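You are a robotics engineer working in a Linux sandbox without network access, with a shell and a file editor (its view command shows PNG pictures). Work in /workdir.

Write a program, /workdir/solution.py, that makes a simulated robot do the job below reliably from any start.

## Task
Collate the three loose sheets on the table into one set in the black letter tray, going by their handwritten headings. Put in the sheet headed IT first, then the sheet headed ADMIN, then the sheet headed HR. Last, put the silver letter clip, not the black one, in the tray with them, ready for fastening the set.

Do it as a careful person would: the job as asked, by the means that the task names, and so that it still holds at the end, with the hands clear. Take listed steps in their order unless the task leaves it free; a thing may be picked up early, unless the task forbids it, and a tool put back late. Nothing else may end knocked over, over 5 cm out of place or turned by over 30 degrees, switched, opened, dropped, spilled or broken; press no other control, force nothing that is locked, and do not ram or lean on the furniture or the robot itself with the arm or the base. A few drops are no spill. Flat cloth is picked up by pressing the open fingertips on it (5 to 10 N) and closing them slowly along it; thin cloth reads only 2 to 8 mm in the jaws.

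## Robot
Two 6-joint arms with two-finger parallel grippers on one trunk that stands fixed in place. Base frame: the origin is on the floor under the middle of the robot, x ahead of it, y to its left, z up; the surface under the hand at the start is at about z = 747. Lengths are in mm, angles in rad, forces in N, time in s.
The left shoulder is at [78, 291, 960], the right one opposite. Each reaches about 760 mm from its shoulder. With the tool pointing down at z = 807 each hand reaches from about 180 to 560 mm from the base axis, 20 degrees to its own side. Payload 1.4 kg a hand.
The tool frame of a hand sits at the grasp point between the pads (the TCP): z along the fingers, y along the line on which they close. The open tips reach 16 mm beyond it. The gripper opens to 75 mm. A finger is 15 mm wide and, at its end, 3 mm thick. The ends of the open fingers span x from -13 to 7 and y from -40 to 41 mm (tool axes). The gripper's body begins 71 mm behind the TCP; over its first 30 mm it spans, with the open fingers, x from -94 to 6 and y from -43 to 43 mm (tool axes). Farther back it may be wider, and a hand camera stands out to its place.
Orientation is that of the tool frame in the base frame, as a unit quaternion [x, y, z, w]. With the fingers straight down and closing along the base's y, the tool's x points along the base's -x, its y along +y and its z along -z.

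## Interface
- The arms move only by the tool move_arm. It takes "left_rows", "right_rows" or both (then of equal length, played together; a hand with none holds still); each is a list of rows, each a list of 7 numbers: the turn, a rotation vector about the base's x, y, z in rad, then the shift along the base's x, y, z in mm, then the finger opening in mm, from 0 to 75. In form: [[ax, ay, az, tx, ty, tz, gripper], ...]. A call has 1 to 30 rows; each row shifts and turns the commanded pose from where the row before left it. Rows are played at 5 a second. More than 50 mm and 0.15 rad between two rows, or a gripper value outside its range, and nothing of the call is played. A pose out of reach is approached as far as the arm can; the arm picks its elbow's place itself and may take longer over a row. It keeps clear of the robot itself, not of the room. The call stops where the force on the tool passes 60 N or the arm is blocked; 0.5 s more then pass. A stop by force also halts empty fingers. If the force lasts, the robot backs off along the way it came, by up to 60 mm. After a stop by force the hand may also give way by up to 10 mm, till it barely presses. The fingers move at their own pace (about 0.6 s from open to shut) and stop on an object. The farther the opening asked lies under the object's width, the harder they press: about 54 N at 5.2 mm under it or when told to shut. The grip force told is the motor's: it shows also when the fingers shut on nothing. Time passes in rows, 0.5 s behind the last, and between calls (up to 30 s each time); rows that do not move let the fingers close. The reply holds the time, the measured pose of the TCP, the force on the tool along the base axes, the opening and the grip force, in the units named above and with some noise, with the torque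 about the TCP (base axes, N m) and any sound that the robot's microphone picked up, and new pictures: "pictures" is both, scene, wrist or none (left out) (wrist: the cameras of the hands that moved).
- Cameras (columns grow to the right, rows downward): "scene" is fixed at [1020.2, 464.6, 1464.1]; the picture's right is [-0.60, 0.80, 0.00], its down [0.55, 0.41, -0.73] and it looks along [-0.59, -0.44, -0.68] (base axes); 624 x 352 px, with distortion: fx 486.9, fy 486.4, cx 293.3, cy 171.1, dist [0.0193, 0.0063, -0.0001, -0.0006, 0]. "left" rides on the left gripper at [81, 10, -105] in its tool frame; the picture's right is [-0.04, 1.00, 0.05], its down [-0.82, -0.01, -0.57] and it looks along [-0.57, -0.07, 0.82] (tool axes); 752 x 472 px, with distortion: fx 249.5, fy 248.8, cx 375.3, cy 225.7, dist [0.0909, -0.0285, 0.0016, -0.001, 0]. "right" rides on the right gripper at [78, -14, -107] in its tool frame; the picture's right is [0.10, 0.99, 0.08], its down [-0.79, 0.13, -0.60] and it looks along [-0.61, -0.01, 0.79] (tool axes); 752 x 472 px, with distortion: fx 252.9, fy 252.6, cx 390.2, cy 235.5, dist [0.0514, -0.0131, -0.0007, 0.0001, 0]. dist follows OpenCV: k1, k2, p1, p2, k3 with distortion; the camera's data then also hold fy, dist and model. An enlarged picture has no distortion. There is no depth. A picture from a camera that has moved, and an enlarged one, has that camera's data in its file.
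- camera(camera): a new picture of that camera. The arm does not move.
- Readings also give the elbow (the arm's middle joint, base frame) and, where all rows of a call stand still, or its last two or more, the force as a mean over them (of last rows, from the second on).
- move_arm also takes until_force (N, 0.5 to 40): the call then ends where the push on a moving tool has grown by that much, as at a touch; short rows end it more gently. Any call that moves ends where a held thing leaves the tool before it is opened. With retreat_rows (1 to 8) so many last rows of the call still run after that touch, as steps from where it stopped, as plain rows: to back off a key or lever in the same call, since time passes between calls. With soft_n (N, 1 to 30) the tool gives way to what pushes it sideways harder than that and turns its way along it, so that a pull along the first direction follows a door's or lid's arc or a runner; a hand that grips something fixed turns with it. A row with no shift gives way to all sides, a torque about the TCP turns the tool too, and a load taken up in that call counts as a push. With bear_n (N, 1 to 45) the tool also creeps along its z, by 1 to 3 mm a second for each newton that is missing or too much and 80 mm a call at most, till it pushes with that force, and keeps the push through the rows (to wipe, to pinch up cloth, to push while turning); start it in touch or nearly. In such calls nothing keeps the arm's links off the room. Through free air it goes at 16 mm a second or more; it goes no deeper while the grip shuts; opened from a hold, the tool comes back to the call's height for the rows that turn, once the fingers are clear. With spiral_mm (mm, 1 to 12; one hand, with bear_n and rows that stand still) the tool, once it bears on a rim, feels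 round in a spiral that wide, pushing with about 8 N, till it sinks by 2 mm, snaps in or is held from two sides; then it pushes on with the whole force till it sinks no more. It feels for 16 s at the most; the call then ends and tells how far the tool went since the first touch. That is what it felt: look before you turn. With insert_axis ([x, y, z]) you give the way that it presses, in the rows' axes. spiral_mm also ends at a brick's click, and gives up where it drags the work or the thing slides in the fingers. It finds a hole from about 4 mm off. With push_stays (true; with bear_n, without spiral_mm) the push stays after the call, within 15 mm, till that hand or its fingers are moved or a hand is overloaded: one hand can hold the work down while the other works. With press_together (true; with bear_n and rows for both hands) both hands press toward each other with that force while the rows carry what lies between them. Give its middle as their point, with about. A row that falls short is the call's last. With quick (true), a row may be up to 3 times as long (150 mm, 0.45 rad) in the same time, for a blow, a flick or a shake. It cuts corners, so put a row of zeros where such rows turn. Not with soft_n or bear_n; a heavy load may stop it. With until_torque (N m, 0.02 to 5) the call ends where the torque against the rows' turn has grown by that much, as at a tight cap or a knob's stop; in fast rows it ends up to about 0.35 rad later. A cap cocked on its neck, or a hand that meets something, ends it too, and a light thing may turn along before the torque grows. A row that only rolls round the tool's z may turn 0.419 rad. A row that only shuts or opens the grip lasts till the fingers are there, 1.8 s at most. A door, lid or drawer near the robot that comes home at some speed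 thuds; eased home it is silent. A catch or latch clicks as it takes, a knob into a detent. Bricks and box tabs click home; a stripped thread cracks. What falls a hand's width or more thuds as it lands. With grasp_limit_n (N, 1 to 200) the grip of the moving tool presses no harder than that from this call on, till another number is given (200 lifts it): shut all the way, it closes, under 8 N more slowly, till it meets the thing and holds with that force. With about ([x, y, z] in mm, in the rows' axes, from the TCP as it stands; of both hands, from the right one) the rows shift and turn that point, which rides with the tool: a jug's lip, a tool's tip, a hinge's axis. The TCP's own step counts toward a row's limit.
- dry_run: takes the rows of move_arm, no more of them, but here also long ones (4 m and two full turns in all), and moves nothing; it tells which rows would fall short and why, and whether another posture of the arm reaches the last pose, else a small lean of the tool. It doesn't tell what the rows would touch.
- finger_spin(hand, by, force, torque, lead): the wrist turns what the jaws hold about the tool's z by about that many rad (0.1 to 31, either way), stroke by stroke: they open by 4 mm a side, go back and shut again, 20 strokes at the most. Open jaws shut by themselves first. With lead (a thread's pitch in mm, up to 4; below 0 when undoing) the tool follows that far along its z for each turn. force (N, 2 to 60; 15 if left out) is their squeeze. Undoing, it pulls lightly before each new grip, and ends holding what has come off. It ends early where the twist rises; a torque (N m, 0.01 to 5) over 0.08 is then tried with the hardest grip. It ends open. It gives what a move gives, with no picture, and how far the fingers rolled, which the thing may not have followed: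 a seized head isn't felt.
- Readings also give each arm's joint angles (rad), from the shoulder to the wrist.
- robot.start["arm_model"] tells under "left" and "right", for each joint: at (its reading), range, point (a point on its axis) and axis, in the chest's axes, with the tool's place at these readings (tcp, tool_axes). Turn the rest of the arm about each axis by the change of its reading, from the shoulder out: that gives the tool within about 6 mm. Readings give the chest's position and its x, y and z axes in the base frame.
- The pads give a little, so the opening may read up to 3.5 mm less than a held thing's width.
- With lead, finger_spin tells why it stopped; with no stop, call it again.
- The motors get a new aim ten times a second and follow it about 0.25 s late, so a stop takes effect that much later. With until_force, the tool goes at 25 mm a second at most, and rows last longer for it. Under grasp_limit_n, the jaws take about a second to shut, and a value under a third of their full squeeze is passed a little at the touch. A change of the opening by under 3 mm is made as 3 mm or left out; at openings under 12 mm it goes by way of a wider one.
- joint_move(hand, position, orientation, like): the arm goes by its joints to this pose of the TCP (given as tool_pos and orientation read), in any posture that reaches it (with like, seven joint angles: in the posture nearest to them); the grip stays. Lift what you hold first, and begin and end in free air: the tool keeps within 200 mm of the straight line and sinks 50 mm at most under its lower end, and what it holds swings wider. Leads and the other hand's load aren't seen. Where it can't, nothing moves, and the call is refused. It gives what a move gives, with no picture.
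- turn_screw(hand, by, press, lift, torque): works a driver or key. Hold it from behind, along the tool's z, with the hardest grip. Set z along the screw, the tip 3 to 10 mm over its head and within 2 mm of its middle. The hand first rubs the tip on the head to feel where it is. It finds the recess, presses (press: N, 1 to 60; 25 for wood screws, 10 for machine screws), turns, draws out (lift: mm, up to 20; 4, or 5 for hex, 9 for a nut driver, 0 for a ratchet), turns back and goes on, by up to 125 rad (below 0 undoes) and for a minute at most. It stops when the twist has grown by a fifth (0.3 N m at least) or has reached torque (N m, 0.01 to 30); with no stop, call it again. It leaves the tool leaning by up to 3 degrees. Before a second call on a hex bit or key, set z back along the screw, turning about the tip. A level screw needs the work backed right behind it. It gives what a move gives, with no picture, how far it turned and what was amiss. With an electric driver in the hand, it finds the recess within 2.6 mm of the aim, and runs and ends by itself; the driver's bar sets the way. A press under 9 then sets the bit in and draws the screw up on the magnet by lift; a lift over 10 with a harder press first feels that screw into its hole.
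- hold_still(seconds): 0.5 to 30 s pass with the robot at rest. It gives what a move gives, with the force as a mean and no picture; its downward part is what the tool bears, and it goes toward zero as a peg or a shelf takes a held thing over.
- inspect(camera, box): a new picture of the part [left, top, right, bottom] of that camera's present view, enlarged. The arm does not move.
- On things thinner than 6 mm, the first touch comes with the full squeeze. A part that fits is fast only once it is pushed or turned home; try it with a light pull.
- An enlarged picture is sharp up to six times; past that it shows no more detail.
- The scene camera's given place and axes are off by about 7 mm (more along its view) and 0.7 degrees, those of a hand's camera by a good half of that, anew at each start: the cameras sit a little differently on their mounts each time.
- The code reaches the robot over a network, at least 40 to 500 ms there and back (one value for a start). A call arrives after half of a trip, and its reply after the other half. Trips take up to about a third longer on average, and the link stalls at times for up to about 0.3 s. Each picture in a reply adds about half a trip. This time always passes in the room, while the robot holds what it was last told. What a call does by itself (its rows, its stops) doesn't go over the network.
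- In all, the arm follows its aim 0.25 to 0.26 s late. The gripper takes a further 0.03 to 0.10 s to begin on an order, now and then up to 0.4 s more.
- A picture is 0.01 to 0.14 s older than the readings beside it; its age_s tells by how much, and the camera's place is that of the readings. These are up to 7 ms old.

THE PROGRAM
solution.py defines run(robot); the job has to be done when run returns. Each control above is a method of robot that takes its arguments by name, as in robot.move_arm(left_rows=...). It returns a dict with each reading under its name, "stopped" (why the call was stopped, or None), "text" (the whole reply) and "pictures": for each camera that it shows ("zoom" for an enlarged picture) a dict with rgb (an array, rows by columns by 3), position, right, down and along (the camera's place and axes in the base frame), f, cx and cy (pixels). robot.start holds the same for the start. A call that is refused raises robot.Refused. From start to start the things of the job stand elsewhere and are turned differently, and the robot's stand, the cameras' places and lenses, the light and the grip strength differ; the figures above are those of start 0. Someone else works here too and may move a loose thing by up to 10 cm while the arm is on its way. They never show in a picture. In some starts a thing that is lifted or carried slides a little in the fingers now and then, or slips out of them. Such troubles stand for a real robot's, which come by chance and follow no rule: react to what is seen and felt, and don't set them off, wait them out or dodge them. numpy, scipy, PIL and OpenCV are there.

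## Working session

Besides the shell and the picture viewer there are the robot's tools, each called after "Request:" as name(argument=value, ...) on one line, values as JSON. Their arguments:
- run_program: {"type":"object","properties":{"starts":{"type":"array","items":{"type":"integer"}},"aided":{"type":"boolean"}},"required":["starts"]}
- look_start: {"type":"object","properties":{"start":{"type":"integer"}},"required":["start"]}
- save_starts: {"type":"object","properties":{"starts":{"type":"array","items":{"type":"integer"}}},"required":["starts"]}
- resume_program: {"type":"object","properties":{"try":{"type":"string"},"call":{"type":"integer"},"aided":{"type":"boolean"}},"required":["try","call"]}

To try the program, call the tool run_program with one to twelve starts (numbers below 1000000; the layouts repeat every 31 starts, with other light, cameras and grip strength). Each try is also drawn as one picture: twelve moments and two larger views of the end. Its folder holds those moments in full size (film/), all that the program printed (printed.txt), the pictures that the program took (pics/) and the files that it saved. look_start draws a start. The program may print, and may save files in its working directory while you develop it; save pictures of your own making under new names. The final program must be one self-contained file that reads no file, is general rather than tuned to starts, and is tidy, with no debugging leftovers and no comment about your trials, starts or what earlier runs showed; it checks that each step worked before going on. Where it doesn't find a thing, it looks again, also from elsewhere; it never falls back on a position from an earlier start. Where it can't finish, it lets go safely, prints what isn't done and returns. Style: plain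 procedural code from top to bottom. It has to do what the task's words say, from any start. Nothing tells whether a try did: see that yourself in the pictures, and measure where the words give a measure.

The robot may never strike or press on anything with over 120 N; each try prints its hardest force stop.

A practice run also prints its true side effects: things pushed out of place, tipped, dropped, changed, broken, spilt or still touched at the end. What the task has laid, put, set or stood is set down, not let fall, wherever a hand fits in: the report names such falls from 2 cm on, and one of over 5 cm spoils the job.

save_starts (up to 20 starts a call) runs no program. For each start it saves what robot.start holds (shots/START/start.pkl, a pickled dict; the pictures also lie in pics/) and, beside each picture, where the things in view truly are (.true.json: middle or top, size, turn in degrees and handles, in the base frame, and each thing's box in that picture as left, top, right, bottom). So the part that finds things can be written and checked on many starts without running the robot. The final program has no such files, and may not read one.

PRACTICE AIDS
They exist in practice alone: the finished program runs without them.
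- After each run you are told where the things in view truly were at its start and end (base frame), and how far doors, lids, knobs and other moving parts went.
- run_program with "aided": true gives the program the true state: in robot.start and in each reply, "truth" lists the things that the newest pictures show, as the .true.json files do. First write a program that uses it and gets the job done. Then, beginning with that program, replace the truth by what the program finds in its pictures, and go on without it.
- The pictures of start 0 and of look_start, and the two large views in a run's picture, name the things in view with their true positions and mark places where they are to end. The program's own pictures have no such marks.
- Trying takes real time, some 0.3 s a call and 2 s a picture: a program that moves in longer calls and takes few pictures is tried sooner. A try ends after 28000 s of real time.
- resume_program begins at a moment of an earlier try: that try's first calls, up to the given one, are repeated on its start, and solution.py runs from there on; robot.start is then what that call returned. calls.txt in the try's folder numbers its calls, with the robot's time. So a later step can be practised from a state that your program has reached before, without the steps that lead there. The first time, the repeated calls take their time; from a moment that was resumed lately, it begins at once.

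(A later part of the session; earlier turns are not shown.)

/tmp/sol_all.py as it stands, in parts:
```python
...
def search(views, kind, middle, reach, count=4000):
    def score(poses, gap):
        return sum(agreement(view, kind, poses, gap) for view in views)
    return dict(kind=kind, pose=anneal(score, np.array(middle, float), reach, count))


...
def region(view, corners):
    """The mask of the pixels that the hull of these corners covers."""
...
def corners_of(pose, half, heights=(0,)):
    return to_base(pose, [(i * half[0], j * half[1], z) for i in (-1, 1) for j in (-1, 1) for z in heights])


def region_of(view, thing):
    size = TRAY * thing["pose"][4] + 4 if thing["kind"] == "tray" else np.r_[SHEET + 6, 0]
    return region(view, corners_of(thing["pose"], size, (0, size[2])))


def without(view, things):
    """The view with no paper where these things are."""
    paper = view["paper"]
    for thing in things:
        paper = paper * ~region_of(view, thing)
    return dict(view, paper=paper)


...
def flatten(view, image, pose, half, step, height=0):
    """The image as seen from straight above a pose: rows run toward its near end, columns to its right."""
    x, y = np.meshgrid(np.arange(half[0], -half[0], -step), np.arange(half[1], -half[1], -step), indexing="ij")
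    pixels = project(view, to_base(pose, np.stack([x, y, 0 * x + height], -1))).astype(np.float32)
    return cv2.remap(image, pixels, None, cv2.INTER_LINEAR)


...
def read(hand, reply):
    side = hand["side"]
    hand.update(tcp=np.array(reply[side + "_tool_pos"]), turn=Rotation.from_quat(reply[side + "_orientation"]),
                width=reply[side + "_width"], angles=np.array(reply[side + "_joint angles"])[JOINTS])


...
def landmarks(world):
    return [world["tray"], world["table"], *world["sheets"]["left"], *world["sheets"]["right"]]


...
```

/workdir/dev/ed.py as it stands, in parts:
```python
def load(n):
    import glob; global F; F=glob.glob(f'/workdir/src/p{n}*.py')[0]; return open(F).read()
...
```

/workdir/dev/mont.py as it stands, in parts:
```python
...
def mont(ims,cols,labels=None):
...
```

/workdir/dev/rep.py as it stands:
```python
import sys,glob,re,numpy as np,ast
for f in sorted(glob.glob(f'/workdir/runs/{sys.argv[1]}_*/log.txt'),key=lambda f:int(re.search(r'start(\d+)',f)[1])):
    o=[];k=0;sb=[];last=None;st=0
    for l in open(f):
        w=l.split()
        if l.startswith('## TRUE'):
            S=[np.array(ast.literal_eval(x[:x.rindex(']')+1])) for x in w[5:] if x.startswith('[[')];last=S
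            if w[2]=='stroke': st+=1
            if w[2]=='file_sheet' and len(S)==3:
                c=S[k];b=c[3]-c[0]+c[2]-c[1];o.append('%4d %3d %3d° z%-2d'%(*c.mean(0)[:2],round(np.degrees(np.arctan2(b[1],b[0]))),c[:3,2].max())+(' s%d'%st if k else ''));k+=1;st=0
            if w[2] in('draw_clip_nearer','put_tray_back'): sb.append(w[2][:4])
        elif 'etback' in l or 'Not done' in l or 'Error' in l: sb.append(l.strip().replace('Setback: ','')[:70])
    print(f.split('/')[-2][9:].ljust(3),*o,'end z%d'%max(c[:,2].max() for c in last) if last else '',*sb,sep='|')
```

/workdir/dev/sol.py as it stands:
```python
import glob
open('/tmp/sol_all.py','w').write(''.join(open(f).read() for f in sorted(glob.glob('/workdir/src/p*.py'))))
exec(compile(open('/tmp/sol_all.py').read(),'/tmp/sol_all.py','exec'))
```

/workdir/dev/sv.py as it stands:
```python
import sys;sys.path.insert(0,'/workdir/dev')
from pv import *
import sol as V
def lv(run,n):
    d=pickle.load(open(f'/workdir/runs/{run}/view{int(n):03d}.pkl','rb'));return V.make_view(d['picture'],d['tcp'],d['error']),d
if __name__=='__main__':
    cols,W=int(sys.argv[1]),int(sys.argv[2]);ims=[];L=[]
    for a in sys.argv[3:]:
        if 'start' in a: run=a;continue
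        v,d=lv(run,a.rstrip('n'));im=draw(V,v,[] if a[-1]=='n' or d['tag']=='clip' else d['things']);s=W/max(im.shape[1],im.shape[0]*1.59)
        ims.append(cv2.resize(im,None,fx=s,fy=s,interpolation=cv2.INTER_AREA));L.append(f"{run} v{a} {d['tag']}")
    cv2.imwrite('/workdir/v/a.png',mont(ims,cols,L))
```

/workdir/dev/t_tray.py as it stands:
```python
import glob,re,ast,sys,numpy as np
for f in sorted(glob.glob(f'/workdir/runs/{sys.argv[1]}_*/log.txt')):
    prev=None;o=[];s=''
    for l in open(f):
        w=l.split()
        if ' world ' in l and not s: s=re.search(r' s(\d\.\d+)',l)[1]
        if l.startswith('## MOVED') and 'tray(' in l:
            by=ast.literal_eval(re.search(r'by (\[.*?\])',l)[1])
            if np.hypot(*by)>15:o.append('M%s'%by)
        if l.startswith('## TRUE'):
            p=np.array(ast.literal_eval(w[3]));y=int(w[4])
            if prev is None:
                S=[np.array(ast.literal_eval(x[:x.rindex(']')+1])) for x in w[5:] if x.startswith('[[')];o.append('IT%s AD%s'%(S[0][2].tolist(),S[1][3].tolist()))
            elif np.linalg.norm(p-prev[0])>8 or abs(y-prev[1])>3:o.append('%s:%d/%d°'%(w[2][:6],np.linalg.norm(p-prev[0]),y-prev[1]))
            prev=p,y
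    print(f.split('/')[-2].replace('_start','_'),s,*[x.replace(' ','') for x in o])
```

Request:
run_program(starts=[150,155,156,157,158,160,161,162,163,164,165,166], aided=true)

```text
start 150: the program ran to its end; ended at 477 s after 282 calls; force stops 0; side effects: none; picture: runs/034_start150/film.png
truly, at the start (base frame, mm): document middle [264.0, 290.0, 753.0], its own corners [[83.0, 298.0, 755.0], [197.0, 121.0, 755.0], [446.0, 282.0, 753.0], [332.0, 458.0, 759.0]], 100% lying open; tray top [487.0, 135.0, 757.0], turned -41.0 degrees; document middle [704.0, -28.0, 754.0], its own corners [[555.0, -132.0, 754.0], [753.0, -203.0, 753.0], [852.0, 77.0, 754.0], [655.0, 147.0, 757.0]], 100% lying open; document middle [757.0, 18.0, 753.0], its own corners [[596.0, -66.0, 753.0], [782.0, -162.0, 755.0], [918.0, 102.0, 756.0], [732.0, 198.0, 757.0]], 100% lying open; letter clip middle [544.0, 486.0, 761.0], turned 125.0 degrees; letter tray middle [487.0, 135.0, 785.0], turned -41.0 degrees; silver clip jaw middle [550.0, 490.0, 766.0], turned to -0.0 degrees (shut 0.0, open 30.0)
truly, at the end (base frame, mm): document middle [502.0, 140.0, 757.0], its own corners [[325.0, 99.0, 757.0], [482.0, -41.0, 758.0], [680.0, 181.0, 757.0], [522.0, 320.0, 760.0]], 100% lying open; tray top [487.0, 135.0, 757.0], turned -41.0 degrees; document middle [486.0, 128.0, 758.0], its own corners [[309.0, 84.0, 758.0], [468.0, -53.0, 757.0], [662.0, 172.0, 757.0], [503.0, 309.0, 765.0]], 100% lying open; document middle [489.0, 132.0, 759.0], its own corners [[312.0, 90.0, 759.0], [469.0, -49.0, 760.0], [666.0, 174.0, 760.0], [509.0, 312.0, 769.0]], 100% lying open; letter clip middle [440.0, 118.0, 765.0], turned 81.0 degrees; silver clip jaw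 middle [448.0, 117.0, 770.0], turned to -0.0 degrees (shut 0.0, open 30.0); letter tray middle [487.0, 135.0, 785.0], turned -41.0 degrees
truly, parts that move: silver clip jaw turns from 0 (shut) to 30 (open) degrees: -0 at the start, -0 to -0 on the way, -0 at the end; punch lever turns from 0 (shut) to 30 (open) degrees: -0 at the start, -0 to -0 on the way, -0 at the end; clear key slides from 0 (shut) to 2 (open) mm: -0 at the start, -0 to -0 on the way, -0 at the end; one key slides from 0 (shut) to 2 (open) mm: -0 at the start, -0 to -0 on the way, -0 at the end; zero key slides from 0 (shut) to 2 (open) mm: -0 at the start, -0 to -0 on the way, -0 at the end

start 155: the program ran to its end; ended at 499 s after 265 calls; force stops 0; side effects: none; picture: runs/034_start155/film.png
truly, at the start (base frame, mm): document middle [304.0, 268.0, 748.0], its own corners [[125.0, 301.0, 749.0], [213.0, 110.0, 750.0], [483.0, 235.0, 747.0], [394.0, 425.0, 753.0]], 100% lying open; tray top [503.0, 83.0, 751.0], turned -49.0 degrees; document middle [695.0, -108.0, 748.0], its own corners [[533.0, -191.0, 749.0], [718.0, -288.0, 747.0], [857.0, -26.0, 748.0], [671.0, 72.0, 747.0]], 100% lying open; document middle [754.0, -70.0, 748.0], its own corners [[582.0, -131.0, 747.0], [754.0, -252.0, 749.0], [925.0, -9.0, 750.0], [754.0, 112.0, 751.0]], 100% lying open; letter clip middle [537.0, 353.0, 755.0], turned 109.0 degrees; silver clip jaw middle [544.0, 355.0, 760.0], turned to -0.0 degrees (shut 0.0, open 30.0); letter tray middle [503.0, 83.0, 777.0], turned -49.0 degrees
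truly, at the end (base frame, mm): document middle [504.0, 90.0, 751.0], its own corners [[323.0, 73.0, 752.0], [460.0, -87.0, 754.0], [685.0, 107.0, 751.0], [548.0, 266.0, 757.0]], 100% lying open; tray top [503.0, 83.0, 751.0], turned -49.0 degrees; document middle [501.0, 80.0, 752.0], its own corners [[320.0, 64.0, 753.0], [455.0, -96.0, 755.0], [682.0, 95.0, 751.0], [547.0, 256.0, 755.0]], 100% lying open; document middle [504.0, 86.0, 753.0], its own corners [[322.0, 74.0, 754.0], [454.0, -89.0, 757.0], [685.0, 98.0, 754.0], [553.0, 261.0, 758.0]], 100% lying open; letter clip middle [460.0, 68.0, 760.0], turned 81.0 degrees; silver clip jaw middle [467.0, 67.0, 765.0], turned to -0.0 degrees (shut 0.0, open 30.0); letter tray middle [503.0, 83.0, 777.0], turned -49.0 degrees
truly, parts that move: silver clip jaw turns from 0 (shut) to 30 (open) degrees: -0 at the start, -0 to -0 on the way, -0 at the end; punch lever turns from 0 (shut) to 30 (open) degrees: -0 at the start, -0 to -0 on the way, -0 at the end; clear key slides from 0 (shut) to 2 (open) mm: -0 at the start, -0 to -0 on the way, -0 at the end; one key slides from 0 (shut) to 2 (open) mm: -0 at the start, -0 to -0 on the way, -0 at the end; zero key slides from 0 (shut) to 2 (open) mm: -0 at the start, -0 to -0 on the way, -0 at the end

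start 156: the program ran to its end; ended at 441 s after 295 calls; force stops 0; side effects: none; picture: runs/034_start156/film.png
truly, at the start (base frame, mm): document middle [289.0, 252.0, 749.0], its own corners [[111.0, 290.0, 750.0], [193.0, 97.0, 751.0], [467.0, 214.0, 749.0], [384.0, 406.0, 755.0]], 100% lying open; tray top [482.0, 61.0, 752.0], turned -51.0 degrees; document middle [667.0, -137.0, 749.0], its own corners [[504.0, -216.0, 750.0], [688.0, -317.0, 749.0], [831.0, -57.0, 749.0], [647.0, 44.0, 753.0]], 100% lying open; document middle [728.0, -100.0, 749.0], its own corners [[555.0, -155.0, 749.0], [723.0, -282.0, 750.0], [901.0, -44.0, 752.0], [734.0, 82.0, 752.0]], 100% lying open; letter clip middle [460.0, 391.0, 756.0], turned -91.0 degrees; letter tray middle [482.0, 61.0, 780.0], turned -51.0 degrees; silver clip jaw middle [453.0, 391.0, 761.0], turned to -0.0 degrees (shut 0.0, open 30.0)
truly, at the end (base frame, mm): document middle [488.0, 62.0, 753.0], its own corners [[307.0, 51.0, 754.0], [439.0, -113.0, 753.0], [670.0, 74.0, 753.0], [537.0, 236.0, 766.0]], 100% lying open; tray top [482.0, 61.0, 752.0], turned -51.0 degrees; document middle [474.0, 52.0, 754.0], its own corners [[293.0, 39.0, 754.0], [426.0, -124.0, 753.0], [656.0, 65.0, 753.0], [523.0, 226.0, 764.0]], 100% lying open; document middle [486.0, 60.0, 754.0], its own corners [[305.0, 45.0, 754.0], [439.0, -116.0, 755.0], [667.0, 74.0, 756.0], [533.0, 234.0, 768.0]], 100% lying open; letter clip middle [453.0, 23.0, 761.0], turned -142.0 degrees; letter tray middle [482.0, 61.0, 780.0], turned -51.0 degrees
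truly, parts that move: silver clip jaw turns from 0 (shut) to 30 (open) degrees: -0 at the start, -0 to -0 on the way, -0 at the end; punch lever turns from 0 (shut) to 30 (open) degrees: -0 at the start, -0 to -0 on the way, -0 at the end; clear key slides from 0 (shut) to 2 (open) mm: -0 at the start, -0 to -0 on the way, -0 at the end; one key slides from 0 (shut) to 2 (open) mm: -0 at the start, -0 to -0 on the way, -0 at the end; zero key slides from 0 (shut) to 2 (open) mm: -0 at the start, -0 to -0 on the way, -0 at the end

start 157: the program ran to its end; ended at 484 s after 316 calls; force stops 0; side effects: none; picture: runs/034_start157/film.png
truly, at the start (base frame, mm): document middle [303.0, 246.0, 756.0], its own corners [[125.0, 282.0, 757.0], [209.0, 90.0, 758.0], [481.0, 209.0, 761.0], [396.0, 401.0, 762.0]], 100% lying open; tray top [496.0, 59.0, 760.0], turned -50.0 degrees; document middle [688.0, -131.0, 757.0], its own corners [[527.0, -216.0, 757.0], [715.0, -311.0, 756.0], [849.0, -46.0, 756.0], [662.0, 49.0, 761.0]], 100% lying open; document middle [746.0, -97.0, 756.0], its own corners [[574.0, -156.0, 756.0], [744.0, -279.0, 757.0], [918.0, -38.0, 759.0], [748.0, 85.0, 759.0]], 100% lying open; letter clip middle [428.0, 446.0, 763.0], turned -2.0 degrees; silver clip jaw middle [428.0, 439.0, 768.0], turned to -0.0 degrees (shut 0.0, open 30.0); letter tray middle [496.0, 59.0, 791.0], turned -50.0 degrees
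truly, at the end (base frame, mm): document middle [528.0, 46.0, 760.0], its own corners [[346.0, 30.0, 760.0], [482.0, -130.0, 761.0], [709.0, 61.0, 760.0], [573.0, 222.0, 765.0]], 100% lying open; tray top [498.0, 40.0, 760.0], turned -50.0 degrees; document middle [497.0, 36.0, 761.0], its own corners [[316.0, 24.0, 761.0], [448.0, -139.0, 760.0], [679.0, 48.0, 761.0], [547.0, 211.0, 762.0]], 100% lying open; document middle [499.0, 37.0, 761.0], its own corners [[318.0, 20.0, 762.0], [455.0, -139.0, 763.0], [680.0, 54.0, 763.0], [544.0, 213.0, 766.0]], 100% lying open; letter clip middle [468.0, 41.0, 769.0], turned -61.0 degrees; silver clip jaw middle [462.0, 37.0, 774.0], turned to -0.0 degrees (shut 0.0, open 30.0)
truly, parts that move: silver clip jaw turns from 0 (shut) to 30 (open) degrees: -0 at the start, -0 to -0 on the way, -0 at the end; punch lever turns from 0 (shut) to 30 (open) degrees: -0 at the start, -0 to -0 on the way, -0 at the end; clear key slides from 0 (shut) to 2 (open) mm: -0 at the start, -0 to -0 on the way, -0 at the end; one key slides from 0 (shut) to 2 (open) mm: -0 at the start, -0 to -0 on the way, -0 at the end; zero key slides from 0 (shut) to 2 (open) mm: -0 at the start, -0 to -0 on the way, -0 at the end

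start 158: the program ran to its end; ended at 422 s after 272 calls; force stops 0; side effects: none; picture: runs/034_start158/film.png
truly, at the start (base frame, mm): document middle [302.0, 236.0, 758.0], its own corners [[122.0, 261.0, 759.0], [219.0, 74.0, 759.0], [483.0, 211.0, 757.0], [386.0, 397.0, 763.0]], 100% lying open; tray top [509.0, 59.0, 761.0], turned -47.0 degrees; document middle [707.0, -120.0, 758.0], its own corners [[549.0, -210.0, 759.0], [739.0, -299.0, 757.0], [865.0, -31.0, 758.0], [676.0, 59.0, 761.0]], 100% lying open; document middle [766.0, -83.0, 757.0], its own corners [[598.0, -151.0, 757.0], [774.0, -265.0, 759.0], [935.0, -15.0, 760.0], [759.0, 98.0, 761.0]], 100% lying open; letter clip middle [514.0, 383.0, 765.0], turned 63.0 degrees; letter tray middle [509.0, 59.0, 788.0], turned -47.0 degrees; silver clip jaw middle [520.0, 380.0, 770.0], turned to -0.0 degrees (shut 0.0, open 30.0)
truly, at the end (base frame, mm): document middle [501.0, 63.0, 761.0], its own corners [[321.0, 40.0, 763.0], [463.0, -114.0, 761.0], [682.0, 87.0, 761.0], [539.0, 241.0, 764.0]], 100% lying open; tray top [509.0, 59.0, 761.0], turned -47.0 degrees; document middle [518.0, 65.0, 762.0], its own corners [[338.0, 40.0, 763.0], [482.0, -113.0, 761.0], [699.0, 90.0, 761.0], [555.0, 243.0, 763.0]], 100% lying open; document middle [517.0, 59.0, 762.0], its own corners [[338.0, 32.0, 763.0], [483.0, -119.0, 764.0], [697.0, 86.0, 764.0], [552.0, 238.0, 766.0]], 100% lying open; letter clip middle [467.0, 58.0, 770.0], turned 21.0 degrees; silver clip jaw middle [470.0, 52.0, 775.0], turned to -0.0 degrees (shut 0.0, open 30.0); letter tray middle [509.0, 59.0, 788.0], turned -47.0 degrees
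truly, parts that move: silver clip jaw turns from 0 (shut) to 30 (open) degrees: -0 at the start, -0 to -0 on the way, -0 at the end; punch lever turns from 0 (shut) to 30 (open) degrees: -0 at the start, -0 to -0 on the way, -0 at the end; clear key slides from 0 (shut) to 2 (open) mm: -0 at the start, -0 to -0 on the way, -0 at the end; one key slides from 0 (shut) to 2 (open) mm: -0 at the start, -0 to -0 on the way, -0 at the end; zero key slides from 0 (shut) to 2 (open) mm: -0 at the start, -0 to -0 on the way, -0 at the end

start 160: the program ran to its end; ended at 491 s after 261 calls; force stops 0; side effects: none; picture: runs/034_start160/film.png
truly, at the start (base frame, mm): document middle [269.0, 263.0, 754.0], its own corners [[88.0, 278.0, 755.0], [195.0, 97.0, 756.0], [451.0, 248.0, 754.0], [344.0, 429.0, 760.0]], 100% lying open; tray top [486.0, 99.0, 758.0], turned -44.0 degrees; document middle [695.0, -72.0, 754.0], its own corners [[542.0, -170.0, 755.0], [737.0, -249.0, 754.0], [848.0, 27.0, 754.0], [653.0, 105.0, 758.0]], 100% lying open; document middle [750.0, -29.0, 754.0], its own corners [[586.0, -106.0, 754.0], [768.0, -210.0, 755.0], [915.0, 48.0, 757.0], [732.0, 152.0, 757.0]], 100% lying open; letter clip middle [493.0, 405.0, 761.0], turned 136.0 degrees; letter tray middle [486.0, 99.0, 787.0], turned -44.0 degrees; silver clip jaw middle [498.0, 410.0, 766.0], turned to -0.0 degrees (shut 0.0, open 30.0)
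truly, at the end (base frame, mm): document middle [475.0, 97.0, 758.0], its own corners [[297.0, 60.0, 759.0], [451.0, -83.0, 758.0], [653.0, 134.0, 758.0], [500.0, 277.0, 763.0]], 100% lying open; tray top [486.0, 99.0, 758.0], turned -44.0 degrees; document middle [493.0, 100.0, 758.0], its own corners [[314.0, 66.0, 760.0], [465.0, -80.0, 758.0], [671.0, 133.0, 758.0], [520.0, 279.0, 760.0]], 100% lying open; document middle [494.0, 96.0, 759.0], its own corners [[315.0, 62.0, 760.0], [466.0, -83.0, 761.0], [672.0, 131.0, 761.0], [521.0, 276.0, 763.0]], 100% lying open; letter clip middle [445.0, 85.0, 766.0], turned 91.0 degrees; silver clip jaw middle [452.0, 85.0, 771.0], turned to -0.0 degrees (shut 0.0, open 30.0); letter tray middle [486.0, 99.0, 787.0], turned -44.0 degrees
truly, parts that move: silver clip jaw turns from 0 (shut) to 30 (open) degrees: -0 at the start, -0 to -0 on the way, -0 at the end; punch lever turns from 0 (shut) to 30 (open) degrees: -0 at the start, -0 to -0 on the way, -0 at the end

start 161: the program ran to its end; ended at 430 s after 283 calls; force stops 0; side effects: none; picture: runs/034_start161/film.png
truly, at the start (base frame, mm): document middle [279.0, 277.0, 756.0], its own corners [[97.0, 282.0, 757.0], [213.0, 107.0, 758.0], [461.0, 271.0, 756.0], [345.0, 446.0, 761.0]], 100% lying open; tray top [504.0, 124.0, 759.0], turned -41.0 degrees; document middle [722.0, -37.0, 756.0], its own corners [[575.0, -144.0, 757.0], [774.0, -211.0, 756.0], [868.0, 70.0, 756.0], [669.0, 137.0, 760.0]], 100% lying open; document middle [775.0, 10.0, 756.0], its own corners [[614.0, -76.0, 756.0], [802.0, -170.0, 757.0], [935.0, 96.0, 759.0], [747.0, 190.0, 759.0]], 100% lying open; letter clip middle [471.0, 417.0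, 763.0], turned 67.0 degrees; silver clip jaw middle [477.0, 414.0, 768.0], turned to -0.0 degrees (shut 0.0, open 30.0); letter tray middle [504.0, 124.0, 787.0], turned -41.0 degrees
truly, at the end (base frame, mm): document middle [501.0, 121.0, 760.0], its own corners [[325.0, 73.0, 760.0], [487.0, -61.0, 760.0], [676.0, 169.0, 760.0], [513.0, 300.0, 772.0]], 100% lying open; tray top [504.0, 124.0, 759.0], turned -41.0 degrees; document middle [496.0, 117.0, 761.0], its own corners [[320.0, 75.0, 762.0], [478.0, -63.0, 759.0], [673.0, 160.0, 761.0], [515.0, 298.0, 772.0]], 100% lying open; document middle [501.0, 126.0, 762.0], its own corners [[325.0, 80.0, 763.0], [486.0, -55.0, 762.0], [676.0, 173.0, 764.0], [515.0, 307.0, 776.0]], 100% lying open; letter clip middle [460.0, 106.0, 768.0], turned 25.0 degrees; silver clip jaw middle [463.0, 100.0, 773.0], turned to -0.0 degrees (shut 0.0, open 30.0); letter tray middle [504.0, 124.0, 787.0], turned -41.0 degrees
truly, parts that move: silver clip jaw turns from 0 (shut) to 30 (open) degrees: -0 at the start, -0 to -0 on the way, -0 at the end; punch pins slides from 0 (shut) to 8 (open) mm: -0 at the start, -0 to -0 on the way, -0 at the end; punch lever turns from 0 (shut) to 30 (open) degrees: -0 at the start, -0 to -0 on the way, -0 at the end

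start 162: the program ran to its end; ended at 444 s after 282 calls; force stops 0; side effects: none; picture: runs/034_start162/film.png
truly, at the start (base frame, mm): document middle [289.0, 273.0, 755.0], its own corners [[108.0, 287.0, 757.0], [216.0, 107.0, 757.0], [471.0, 259.0, 755.0], [363.0, 439.0, 761.0]], 100% lying open; tray top [507.0, 110.0, 759.0], turned -43.0 degrees; document middle [716.0, -60.0, 756.0], its own corners [[565.0, -161.0, 756.0], [761.0, -236.0, 755.0], [867.0, 41.0, 756.0], [671.0, 116.0, 761.0]], 100% lying open; document middle [772.0, -17.0, 755.0], its own corners [[608.0, -95.0, 755.0], [791.0, -198.0, 757.0], [936.0, 61.0, 758.0], [753.0, 164.0, 759.0]], 100% lying open; letter clip middle [499.0, 402.0, 763.0], turned 132.0 degrees; letter tray middle [507.0, 110.0, 788.0], turned -43.0 degrees; silver clip jaw middle [505.0, 407.0, 768.0], turned to -0.0 degrees (shut 0.0, open 30.0)
truly, at the end (base frame, mm): document middle [497.0, 87.0, 759.0], its own corners [[316.0, 69.0, 761.0], [454.0, -89.0, 759.0], [678.0, 106.0, 759.0], [540.0, 263.0, 768.0]], 100% lying open; tray top [504.0, 97.0, 759.0], turned -44.0 degrees; document middle [504.0, 90.0, 760.0], its own corners [[326.0, 54.0, 761.0], [478.0, -90.0, 759.0], [682.0, 126.0, 759.0], [530.0, 270.0, 769.0]], 100% lying open; document middle [505.0, 93.0, 761.0], its own corners [[327.0, 55.0, 761.0], [482.0, -87.0, 762.0], [683.0, 131.0, 762.0], [528.0, 273.0, 772.0]], 100% lying open; letter clip middle [468.0, 89.0, 768.0], turned 85.0 degrees; silver clip jaw middle [476.0, 89.0, 773.0], turned to -0.0 degrees (shut 0.0, open 30.0); letter tray middle [504.0, 97.0, 788.0], turned -44.0 degrees
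truly, parts that move: silver clip jaw turns from 0 (shut) to 30 (open) degrees: -0 at the start, -0 to -0 on the way, -0 at the end; punch lever turns from 0 (shut) to 30 (open) degrees: -0 at the start, -0 to -0 on the way, -0 at the end; clear key slides from 0 (shut) to 2 (open) mm: -0 at the start, -0 to -0 on the way, -0 at the end

start 163: the program ran to its end; ended at 498 s after 282 calls; force stops 0; side effects: none; picture: runs/034_start163/film.png
truly, at the start (base frame, mm): document middle [315.0, 246.0, 755.0], its own corners [[138.0, 286.0, 756.0], [218.0, 92.0, 756.0], [492.0, 206.0, 759.0], [412.0, 399.0, 760.0]], 100% lying open; tray top [507.0, 54.0, 758.0], turned -51.0 degrees; document middle [689.0, -140.0, 755.0], its own corners [[523.0, -215.0, 755.0], [704.0, -321.0, 754.0], [854.0, -65.0, 755.0], [674.0, 39.0, 768.0]], 100% lying open; document middle [752.0, -109.0, 754.0], its own corners [[578.0, -163.0, 754.0], [745.0, -290.0, 756.0], [925.0, -55.0, 757.0], [759.0, 73.0, 758.0]], 100% lying open; letter clip middle [523.0, 433.0, 762.0], turned 131.0 degrees; letter tray middle [507.0, 54.0, 788.0], turned -51.0 degrees; silver clip jaw middle [529.0, 437.0, 767.0], turned to -0.0 degrees (shut 0.0, open 30.0)
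truly, at the end (base frame, mm): document middle [508.0, 44.0, 758.0], its own corners [[326.0, 36.0, 759.0], [455.0, -130.0, 759.0], [689.0, 53.0, 758.0], [561.0, 218.0, 763.0]], 100% lying open; tray top [509.0, 51.0, 758.0], turned -51.0 degrees; document middle [502.0, 26.0, 759.0], its own corners [[320.0, 18.0, 760.0], [449.0, -148.0, 758.0], [683.0, 34.0, 759.0], [555.0, 200.0, 761.0]], 100% lying open; document middle [520.0, 54.0, 759.0], its own corners [[338.0, 45.0, 760.0], [468.0, -120.0, 761.0], [702.0, 62.0, 761.0], [573.0, 228.0, 766.0]], 100% lying open; letter clip middle [470.0, 52.0, 767.0], turned 83.0 degrees; silver clip jaw middle [477.0, 51.0, 772.0], turned to -0.0 degrees (shut 0.0, open 30.0)
truly, parts that move: silver clip jaw turns from 0 (shut) to 30 (open) degrees: -0 at the start, -0 to 0.3 on the way, -0 at the end; punch pins slides from 0 (shut) to 8 (open) mm: -0 at the start, -0 to -0 on the way, -0 at the end; punch lever turns from 0 (shut) to 30 (open) degrees: -0 at the start, -0 to -0 on the way, -0 at the end; four key slides from 0 (shut) to 2 (open) mm: -0 at the start, -0 to -0 on the way, -0 at the end; black clip jaw turns from 0 (shut) to 30 (open) degrees: -0 at the start, -0 to -0 on the way, -0 at the end

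start 164: the program ran to its end; ended at 422 s after 257 calls; force stops 0; side effects: none; picture: runs/034_start164/film.png
truly, at the start (base frame, mm): document middle [274.0, 261.0, 755.0], its own corners [[93.0, 270.0, 756.0], [206.0, 93.0, 757.0], [456.0, 253.0, 760.0], [343.0, 429.0, 761.0]], 100% lying open; tray top [494.0, 106.0, 759.0], turned -41.0 degrees; document middle [710.0, -56.0, 755.0], its own corners [[563.0, -163.0, 756.0], [762.0, -230.0, 755.0], [857.0, 51.0, 755.0], [658.0, 118.0, 761.0]], 100% lying open; document middle [764.0, -11.0, 755.0], its own corners [[603.0, -95.0, 755.0], [789.0, -191.0, 756.0], [925.0, 73.0, 758.0], [739.0, 169.0, 758.0]], 100% lying open; letter clip middle [401.0, 473.0, 762.0], turned 163.0 degrees; letter tray middle [494.0, 106.0, 790.0], turned -41.0 degrees; silver clip jaw middle [403.0, 480.0, 767.0], turned to -0.0 degrees (shut 0.0, open 30.0)
truly, at the end (base frame, mm): document middle [486.0, 106.0, 759.0], its own corners [[308.0, 67.0, 761.0], [463.0, -74.0, 759.0], [663.0, 145.0, 759.0], [508.0, 286.0, 765.0]], 100% lying open; tray top [495.0, 97.0, 759.0], turned -42.0 degrees; document middle [500.0, 97.0, 760.0], its own corners [[323.0, 56.0, 767.0], [479.0, -84.0, 759.0], [677.0, 138.0, 759.0], [521.0, 277.0, 763.0]], 100% lying open; document middle [764.0, -11.0, 755.0], its own corners [[603.0, -95.0, 756.0], [789.0, -191.0, 756.0], [925.0, 73.0, 758.0], [739.0, 169.0, 758.0]], 100% lying open; letter clip middle [458.0, 487.0, 762.0], turned 161.0 degrees; silver clip jaw middle [460.0, 494.0, 767.0], turned to -0.0 degrees (shut 0.0, open 30.0); letter tray middle [495.0, 97.0, 790.0], turned -42.0 degrees
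truly, parts that move: silver clip jaw turns from 0 (shut) to 30 (open) degrees: -0 at the start, -0 to 0.1 on the way, -0 at the end

start 165: the program ran to its end; ended at 503 s after 293 calls; force stops 0; side effects: none; picture: runs/034_start165/film.png
truly, at the start (base frame, mm): document middle [340.0, 202.0, 753.0], its own corners [[163.0, 243.0, 754.0], [243.0, 49.0, 755.0], [518.0, 161.0, 752.0], [438.0, 355.0, 758.0]], 100% lying open; tray top [531.0, 8.0, 756.0], turned -52.0 degrees; document middle [713.0, -189.0, 753.0], its own corners [[549.0, -267.0, 754.0], [732.0, -369.0, 752.0], [877.0, -111.0, 753.0], [694.0, -8.0, 757.0]], 100% lying open; document middle [774.0, -156.0, 753.0], its own corners [[600.0, -209.0, 752.0], [766.0, -338.0, 754.0], [948.0, -104.0, 755.0], [783.0, 25.0, 756.0]], 100% lying open; letter clip middle [537.0, 319.0, 760.0], turned -75.0 degrees; letter tray middle [531.0, 8.0, 785.0], turned -52.0 degrees; silver clip jaw middle [530.0, 317.0, 765.0], turned to -0.0 degrees (shut 0.0, open 30.0)
truly, at the end (base frame, mm): document middle [536.0, 15.0, 757.0], its own corners [[354.0, 9.0, 756.0], [482.0, -158.0, 757.0], [718.0, 22.0, 756.0], [591.0, 188.0, 760.0]], 100% lying open; tray top [534.0, 5.0, 756.0], turned -52.0 degrees; document middle [523.0, 0.0, 757.0], its own corners [[342.0, -15.0, 757.0], [476.0, -175.0, 756.0], [704.0, 15.0, 757.0], [569.0, 176.0, 758.0]], 100% lying open; document middle [534.0, 8.0, 758.0], its own corners [[352.0, -1.0, 760.0], [481.0, -166.0, 760.0], [715.0, 16.0, 759.0], [586.0, 182.0, 761.0]], 100% lying open; letter clip middle [495.0, 10.0, 765.0], turned -111.0 degrees
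truly, parts that move: silver clip jaw turns from 0 (shut) to 30 (open) degrees: -0 at the start, -0 to -0 on the way, -0 at the end; four key slides from 0 (shut) to 2 (open) mm: -0 at the start, -0 to -0 on the way, -0 at the end; black clip jaw turns from 0 (shut) to 30 (open) degrees: -0 at the start, -0 to -0 on the way, -0 at the end

start 166: the program ran to its end; ended at 519 s after 304 calls; force stops 0; side effects: none; picture: runs/034_start166/film.png
truly, at the start (base frame, mm): document middle [254.0, 261.0, 749.0], its own corners [[73.0, 265.0, 751.0], [190.0, 91.0, 751.0], [436.0, 257.0, 749.0], [319.0, 431.0, 755.0]], 100% lying open; tray top [480.0, 110.0, 753.0], turned -40.0 degrees; document middle [704.0, -54.0, 750.0], its own corners [[554.0, -156.0, 750.0], [750.0, -229.0, 749.0], [854.0, 49.0, 750.0], [657.0, 122.0, 749.0]], 100% lying open; document middle [752.0, -2.0, 749.0], its own corners [[592.0, -89.0, 749.0], [781.0, -181.0, 751.0], [912.0, 85.0, 752.0], [723.0, 178.0, 753.0]], 100% lying open; letter clip middle [396.0, 489.0, 757.0], turned 59.0 degrees; letter tray middle [480.0, 110.0, 779.0], turned -40.0 degrees; silver clip jaw middle [402.0, 485.0, 762.0], turned to -0.0 degrees (shut 0.0, open 30.0)
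truly, at the end (base frame, mm): document middle [479.0, 116.0, 753.0], its own corners [[303.0, 74.0, 754.0], [460.0, -65.0, 753.0], [656.0, 158.0, 753.0], [499.0, 297.0, 755.0]], 100% lying open; tray top [480.0, 110.0, 753.0], turned -40.0 degrees; document middle [482.0, 113.0, 753.0], its own corners [[307.0, 67.0, 754.0], [467.0, -69.0, 753.0], [658.0, 159.0, 753.0], [498.0, 294.0, 756.0]], 100% lying open; document middle [485.0, 110.0, 754.0], its own corners [[309.0, 62.0, 755.0], [471.0, -71.0, 756.0], [660.0, 157.0, 756.0], [499.0, 291.0, 758.0]], 100% lying open; letter clip middle [437.0, 112.0, 761.0], turned -1.0 degrees; silver clip jaw middle [437.0, 105.0, 766.0], turned to -0.0 degrees (shut 0.0, open 30.0); letter tray middle [480.0, 110.0, 779.0], turned -40.0 degrees
truly, parts that move: silver clip jaw turns from 0 (shut) to 30 (open) degrees: -0 at the start, -0 to -0 on the way, -0 at the end; punch lever turns from 0 (shut) to 30 (open) degrees: -0 at the start, -0 to -0 on the way, -0 at the end; clear key slides from 0 (shut) to 2 (open) mm: -0 at the start, -0 to -0 on the way, -0 at the end; one key slides from 0 (shut) to 2 (open) mm: -0 at the start, -0 to -0 on the way, -0 at the end
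```

```bash
cd /workdir; export OMP_NUM_THREADS=1; python dev/rep.py 034; python dev/t_tray.py 034; grep '##\|etback\|Not done' runs/034_start164/log.txt | grep -v "TRUE\|done cpu" | tail -52 | cut -c1-170
```

```text
150|   5  -7   0° z6 |  -5  -4   0° z5  s2|  -1  -3  -1° z7  s2|end z16
155|  -4   3   0° z6 |  -3  -1  -1° z8  s2|   2   1  -2° z9  s2|end z11
156|   4  -3   0° z7 | -11  -2   0° z6  s2|   2  -3   1° z8  s2|end z20
157|  12 -11   6° z6 |  -1   2   0° z6  s2|   1   2   2° z7  s2|end z10
158|  -3   8   0° z6 |  10  -3   0° z6  s2|   4  -5   1° z7  s2|end z9
160|  -3   9   0° z6 |  10  -1  -1° z6  s2|   9  -4  -1° z7  s2|end z9
161|  -7  -5   1° z7 |  -3  -3  -1° z7  s2|   5   0   0° z9  s2|end z21
162|   4 -14   1° z6 |  -1  -5  -2° z6  s2|   0  -3  -1° z7  s2|end z17
163|  -8  -4  -2° z7 | -20 -14  -1° z6  s2|  11  -4  -1° z7  s2|end z12|put_
164|  -2  11  -1° z7 |end z17|the sheet does not lie in the tray|no sheet headed ADMIN is to be seen|no sheet headed ADMIN is to be seen|no sheet headed ADMIN is to be seen|Not done, not in the tray: the sheet headed ADMIN, the sheet headed HR
165| -11   4   0° z7 | -11   2   2° z8  s2|   1   2   0° z8  s2|end z9|put_|the clip is no longer where it was seen
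166|  -5   2  -1° z6 |   5  -2   0° z6  s2|   4  -6   1° z8  s2|end z9
034_150 1.049 IT[84,127,0]AD[119,-119,4]
034_155 0.996 IT[85,128,0]AD[120,-119,0]
034_156 1.039 IT[85,128,1]AD[118,-117,5]
034_157 1.162 IT[85,125,5]AD[121,-114,5] M[-8,-15] file_s:17/1°
034_158 1.032 IT[85,129,0]AD[122,-114,4]
034_160 1.104 IT[83,129,0]AD[120,-116,4]
034_161 1.040 IT[83,129,1]AD[118,-116,5]
034_162 1.081 IT[84,128,0]AD[116,-116,6] stroke:8/-1°
034_163 1.128 IT[84,128,5]AD[120,-117,14] M[-1,-34]
## heading v27 0.47 0.42 0.49
## heading v28 0.44 0.30 0.52
## heading v29 0.60 0.81 0.65
## 106 rehearse r v30 v31 (-2.3 0.9 0.3|7 -1 -5) 68/57 75/33 47/8 22/10
## 109 stroke r v32 v33 (-0.9 1.8 0.8|3 2 0) 67/18 46/30 46/49 26/35 sheet(712,-54,756 71.3)
## 127 stroke:over r v34 v35 (0.2 1.6 0.9|1 10 2) 68/47 75/78 55/65 24/66 sheet(768,-9,756 62.6) sheet(622,-154,756 69.4)
## 131 stroke r v36 v37 (-0.8 1.7 0.6|5 -1 1) 67/28 54/35 55/68 28/36 sheet(620,-153,756 69.6)
## 149 stroke:over r v38 v39 (0.2 1.5 0.9|0 11 2) 66/47 55/61 58/73 20/54 sheet(768,-9,756 62.5) sheet(567,-208,756 68.3)
## 153 take_at_edge r v40 v41 (0.5 0.5 0.4|7 9 6) 69/30 55/0 57/54 20/31 sheet(567,-208,756 67.9)
## MOVED v42 tray(498,101,756 48.0 s1.169) by [1,-6] 0.62>0.70
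## 175 file_sheet r v43 v44 (0.2 1.7 1.0|1 10 3) 69/44 81/82 71/85
Setback: the sheet does not lie in the tray
## 180 find_headed:over r v45 v46 (0.2 1.9 0.9|2 7 3) 68/44 81/85 66/89 sheet(768,-10,756 62.8)
## heading v47 0.63 0.60 0.91
## heading v48 0.63 0.61 0.89
## 185 find_headed:over l v49 v50 (0.0 -1.8 -1.9|3 4 -1) 59/68 69/9 58/59
## 188 find_headed:over r v51 v52 (-0.8 1.7 0.5|-1 4 3) 59/75 70/48 60/88 sheet(767,-9,756 62.7)
## heading v53 0.50 0.37 0.46
## heading v54 0.63 0.61 0.90
## 193 find_headed:over l v55 v56 (0.7 -1.7 -1.5|0 -2 -1) 81/75 72/3 69/45
## 196 find_headed:over r v57 v58 (-1.3 2.1 0.6|4 7 7) 81/78 71/80 73/57 sheet(767,-9,756 62.6)
## heading v59 0.64 0.60 0.90
## heading v60 0.63 0.60 0.91
## 201 find_headed:over l v61 v62 (1.2 -1.5 -1.9|1 3 -2) 68/54 81/0 71/39
Setback: no sheet headed ADMIN is to be seen
## 206 find_headed:over r v63 v64 (0.2 1.8 1.0|2 9 3) 68/46 82/82 66/84 sheet(768,-9,756 62.7)
## heading v65 0.63 0.60 0.91
## heading v66 0.63 0.61 0.90
## 211 find_headed:over l v67 v68 (0.0 -1.8 -2.0|4 4 -1) 58/67 69/10 55/60
## 214 find_headed:over r v69 v70 (-0.7 1.7 0.5|0 4 2) 58/75 69/49 55/90 sheet(767,-9,756 62.7)
## heading v71 0.51 0.38 0.39
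## heading v72 0.63 0.61 0.90
## 219 find_headed:over l v73 v74 (0.7 -1.8 -1.6|0 -2 -2) 81/77 71/3 67/50
## 222 find_headed:over r v75 v76 (-1.1 2.1 0.6|4 7 6) 81/84 71/80 70/62 sheet(767,-9,756 62.5)
## heading v77 0.63 0.60 0.91
## heading v78 0.63 0.61 0.91
## 227 find_headed:over l v79 v80 (1.2 -1.4 -1.9|1 3 -2) 68/54 81/0 69/41
Setback: no sheet headed ADMIN is to be seen
## 232 find_headed:over r v81 v82 (0.2 1.8 1.0|2 8 3) 68/46 81/81 67/84 sheet(768,-10,756 62.7)
## heading v83 0.63 0.60 0.90
## heading v84 0.63 0.61 0.89
## 237 find_headed:over l v85 v86 (0.0 -1.8 -1.9|3 4 -1) 57/68 69/9 58/57
## 240 find_headed:over r v87 v88 (-0.7 1.7 0.5|-1 4 3) 57/75 69/53 59/87 sheet(767,-9,756 62.6)
## heading v89 0.50 0.37 0.39
## heading v90 0.63 0.61 0.90
## 245 find_headed:over l v91 v92 (0.8 -1.8 -1.6|-1 -2 -2) 78/77 68/3 68/46
## 248 find_headed:over r v93 v94 (-1.3 2.1 0.6|3 7 7) 78/78 68/80 73/61 sheet(767,-9,756 62.5)
## heading v95 0.64 0.60 0.91
## heading v96 0.64 0.60 0.91
## 253 find_headed:over l v97 v98 (1.2 -1.5 -1.9|1 3 -3) 68/54 81/0 71/40
Setback: no sheet headed ADMIN is to be seen
Not done, not in the tray: the sheet headed ADMIN, the sheet headed HR, the silver clip.Traceback (most recent call last):
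  File "/workdir/dev/t_tray.py", line 6, in <module>
    if ' world ' in l and not s: s=re.search(r' s(\d\.\d+)',l)[1]
                                   ~~~~~~~~~~~~~~~~~~~~~~~~~~~^^^
TypeError: 'NoneType' object is not subscriptable
```

```bash
cd /workdir; export OMP_NUM_THREADS=1; grep ' world ' runs/034_start164/log.txt | cut -c1-260; cat > /tmp/m.py <<'E'
import sys;sys.path.insert(0,'/workdir/dev')
from sv import *
ims=[];L=[]
for a in sys.argv[1:]:
    if 'start' in a: run=a;continue
    v,d=lv(run,a);im=v['picture']['rgb'][...,::-1];m=np.uint8(255*np.dstack([v['paper'],v['table']*.7,v['dim']*.7]))
    for i in (im,m): ims.append(cv2.resize(np.ascontiguousarray(i),(520,310),interpolation=cv2.INTER_AREA));L.append(f'v{a}')
cv2.imwrite('/workdir/v/a.png',mont(ims,2,L))
E
python /tmp/m.py 034_start164 1 43 44
```

```text
## 6 world v1(0.2 0.6 -1.1|0 -3 -3) v2(-0.7 -2.3 -3.5|-9 -2 -5) v3(2.6 4.4 0.4|10 5 -4)
## 11 world v4(0.4 0.4 -0.0|2 -5 -7) v5(0.6 -1.7 -1.8|0 -1 -2) v6(-0.8 1.7 0.5|-1 4 2) tray(498,109,756 48.5 s1.169)0.81 table(328,-115,756 48.6)0.75 sheet(278,265,756 32.5)0.70 sheet(713,-54,756 71.3)0.51 sheet(768,-9,756 62.7)0.47
```

View /workdir/v/a.png

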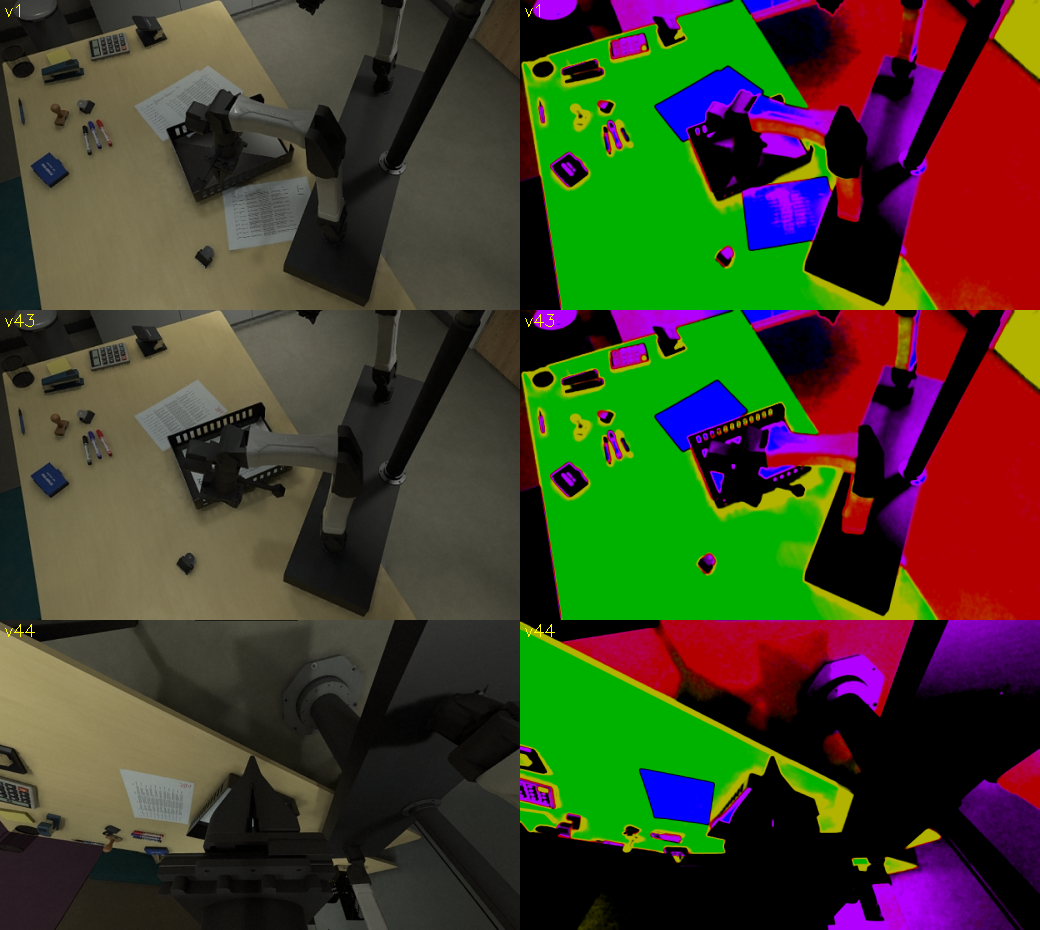

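```bash
cd /workdir; export OMP_NUM_THREADS=1; cat > dev/t_cams.py <<'E'
import pickle,glob,re,numpy as np
C={}
for f in glob.glob('/workdir/shots/*/start.pkl'):
    C[int(f.split('/')[-2])]=pickle.load(open(f,'rb'))['pictures']['scene']['position']
ran=set()
for f in glob.glob('/workdir/runs/0[2-9]*/view001.pkl'):
    p=pickle.load(open(f,'rb'))['picture']
    if p['rgb'].shape[1]==624: s=int(re.search(r'start(\d+)',f)[1]);C[s]=p['position'];ran|={s} if int(f.split('/')[-2][:3])>=26 else set()
o=sorted((round(np.degrees(np.arctan2(p[1]-90,p[0]-500))),s,round(np.degrees(np.arctan2(p[2]-750,np.hypot(p[1]-90,p[0]-500))))) for s,p in C.items())
print(len(o),' '.join('%d:%d°/%d%s'%(s,a,e,'*'*(s in ran)) for a,s,e in o))
E
python dev/t_cams.py; cat dev/t_filed.py
```

```text
82 89:-122°/60* 137:-120°/58* 16:-116°/54 87:-33°/42* 14:-32°/42 139:-29°/44* 160:-29°/43* 67:-20°/42* 106:-14°/49* 88:-12°/39* 158:-12°/52* 165:-12°/57* 33:-11°/61 71:-10°/53* 162:-8°/46* 20:-4°/48 166:-4°/58* 81:-3°/47* 112:-3°/47* 29:-2°/40* 10:1°/44* 77:1°/37* 155:2°/55* 62:3°/45* 17:4°/53* 7:8°/49 8:8°/45 25:9°/49 2:10°/43* 15:11°/51 30:11°/52* 26:14°/48 28:14°/49* 1:15°/59* 107:15°/57* 65:16°/41* 12:17°/48 18:17°/62 36:19°/43 37:19°/54 157:19°/46* 156:20°/61* 4:22°/52 23:24°/39* 32:24°/57 103:24°/62* 74:25°/51* 128:25°/42* 24:26°/42 78:29°/63* 152:32°/53* 9:33°/43 163:35°/58* 0:36°/48 38:36°/54 138:37°/62* 143:37°/59* 147:37°/53* 21:38°/47 84:38°/44* 13:40°/42 35:41°/40 34:42°/50 66:42°/52* 19:44°/50 69:44°/50* 80:44°/39* 5:45°/57 31:49°/53 3:50°/40 27:51°/55 39:53°/59 82:53°/58* 6:56°/44 86:57°/60* 68:58°/49* 161:59°/53* 150:62°/52* 22:71°/57 11:88°/48 164:121°/55* 83:131°/55*
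import sys;sys.path.insert(0,'dev')
from sv import *
import glob
for f in sorted(glob.glob(f'runs/{sys.argv[1]}/log.txt')):
    r=f.split('/')[1];o=[]
    for l in open(f):
        w=l.split()
        if len(w)>5 and w[0]=='##' and w[2]=='file_sheet' and w[3] in 'lr':
            s=[]
            for k in (4,5):
                scene,d=lv(r,w[k][1:]);W=d['world'];tray,_,*sheets=V.landmarks(W);size=V.TRAY*tray['pose'][4]
                around=V.region(scene,V.corners_of(tray['pose'],size+50,(0,size[2])))
                s.append(V.without(scene,[tray,*sheets])['paper'][around].sum()/V.region_of(scene,tray).sum())
            o.append('%.2f/%.2f'%tuple(s))
        if len(w)>5 and w[0]=='##' and w[2] in('add_clip','file_sheet') and w[3] in 'lr':
            v,d=lv(r,w[5][1:]);o.append('(%.2f)'%V.fit_clip(v,[*V.to_base(d['world']['tray']['pose'],[-35,15,6]),0,1],[35,35,0,np.pi,0])['fit'])
    print(r,*o)
```

```bash
cd /workdir; export OMP_NUM_THREADS=1; cat > dev/t_filed.py <<'E'
import sys;sys.path.insert(0,'dev')
from sv import *
import glob
from multiprocessing import Pool
def m(r,n):
    v,d=lv(r,n[1:]);tray,_,*sheets=V.landmarks(d['world']);size=V.TRAY*tray['pose'][4]
    around=V.region(v,V.corners_of(tray['pose'],size+50,(0,size[2])))
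    return V.flatten(v,np.float32(v['paper']),tray['pose'],V.SHEET/2,4,5).mean(),V.without(v,[tray,*sheets])['paper'][around].sum()/(1+V.region_of(v,tray).sum())
def one(f):
    r=f.split('/')[1];o=[];k=0;bad=0
    for l in open(f):
        w=l.split()
        if len(w)>5 and w[0]=='##' and w[3] in 'lr' and (w[2]=='file_sheet' or w[2]=='find_clip' and k==3):
            k+=1;s=[m(r,w[i]) for i in (4,5)];ok=any(c>.5 and p<.08 for c,p in s);bad+=not ok
            o.append(' '.join('%d/%d'%(100*c,100*p) for c,p in s)+' !'[not ok])
    return bad,r,o
R=Pool(4).map(one,sorted(glob.glob(f'runs/{sys.argv[1]}/log.txt')));print(len(R))
for bad,r,o in R:
    if bad: print(r,*o,sep=' |')
E
python dev/t_filed.py '03[0-4]*'; python dev/t_filed.py '029*'; python - <<'E'
import sys;sys.path.insert(0,'/workdir/dev');sys.argv=['','none']
exec(open('/workdir/dev/t_filed.py').read().split('R=Pool')[0])
for n in (45,46,49,50,51,52,55,56,57,58,61,62): print(n,'%.2f/%.2f'%m('034_start164','v%d'%n),end='; ')
E
```

```text
39
034_start164 |9/2 100/0  |11/2 0/0!
8
029_start74 |0/5 25/8!
029_start82 |0/8 40/10!
45 0.15/0.02; 46 0.02/0.00; 49 0.31/0.04; 50 0.64/0.00; 51 0.31/0.04; 52 1.00/0.00; 55 1.00/0.00; 56 1.00/0.00; 57 1.00/0.00; 58 1.00/0.00; 61 0.13/0.02; 62 1.00/0.00; 
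```

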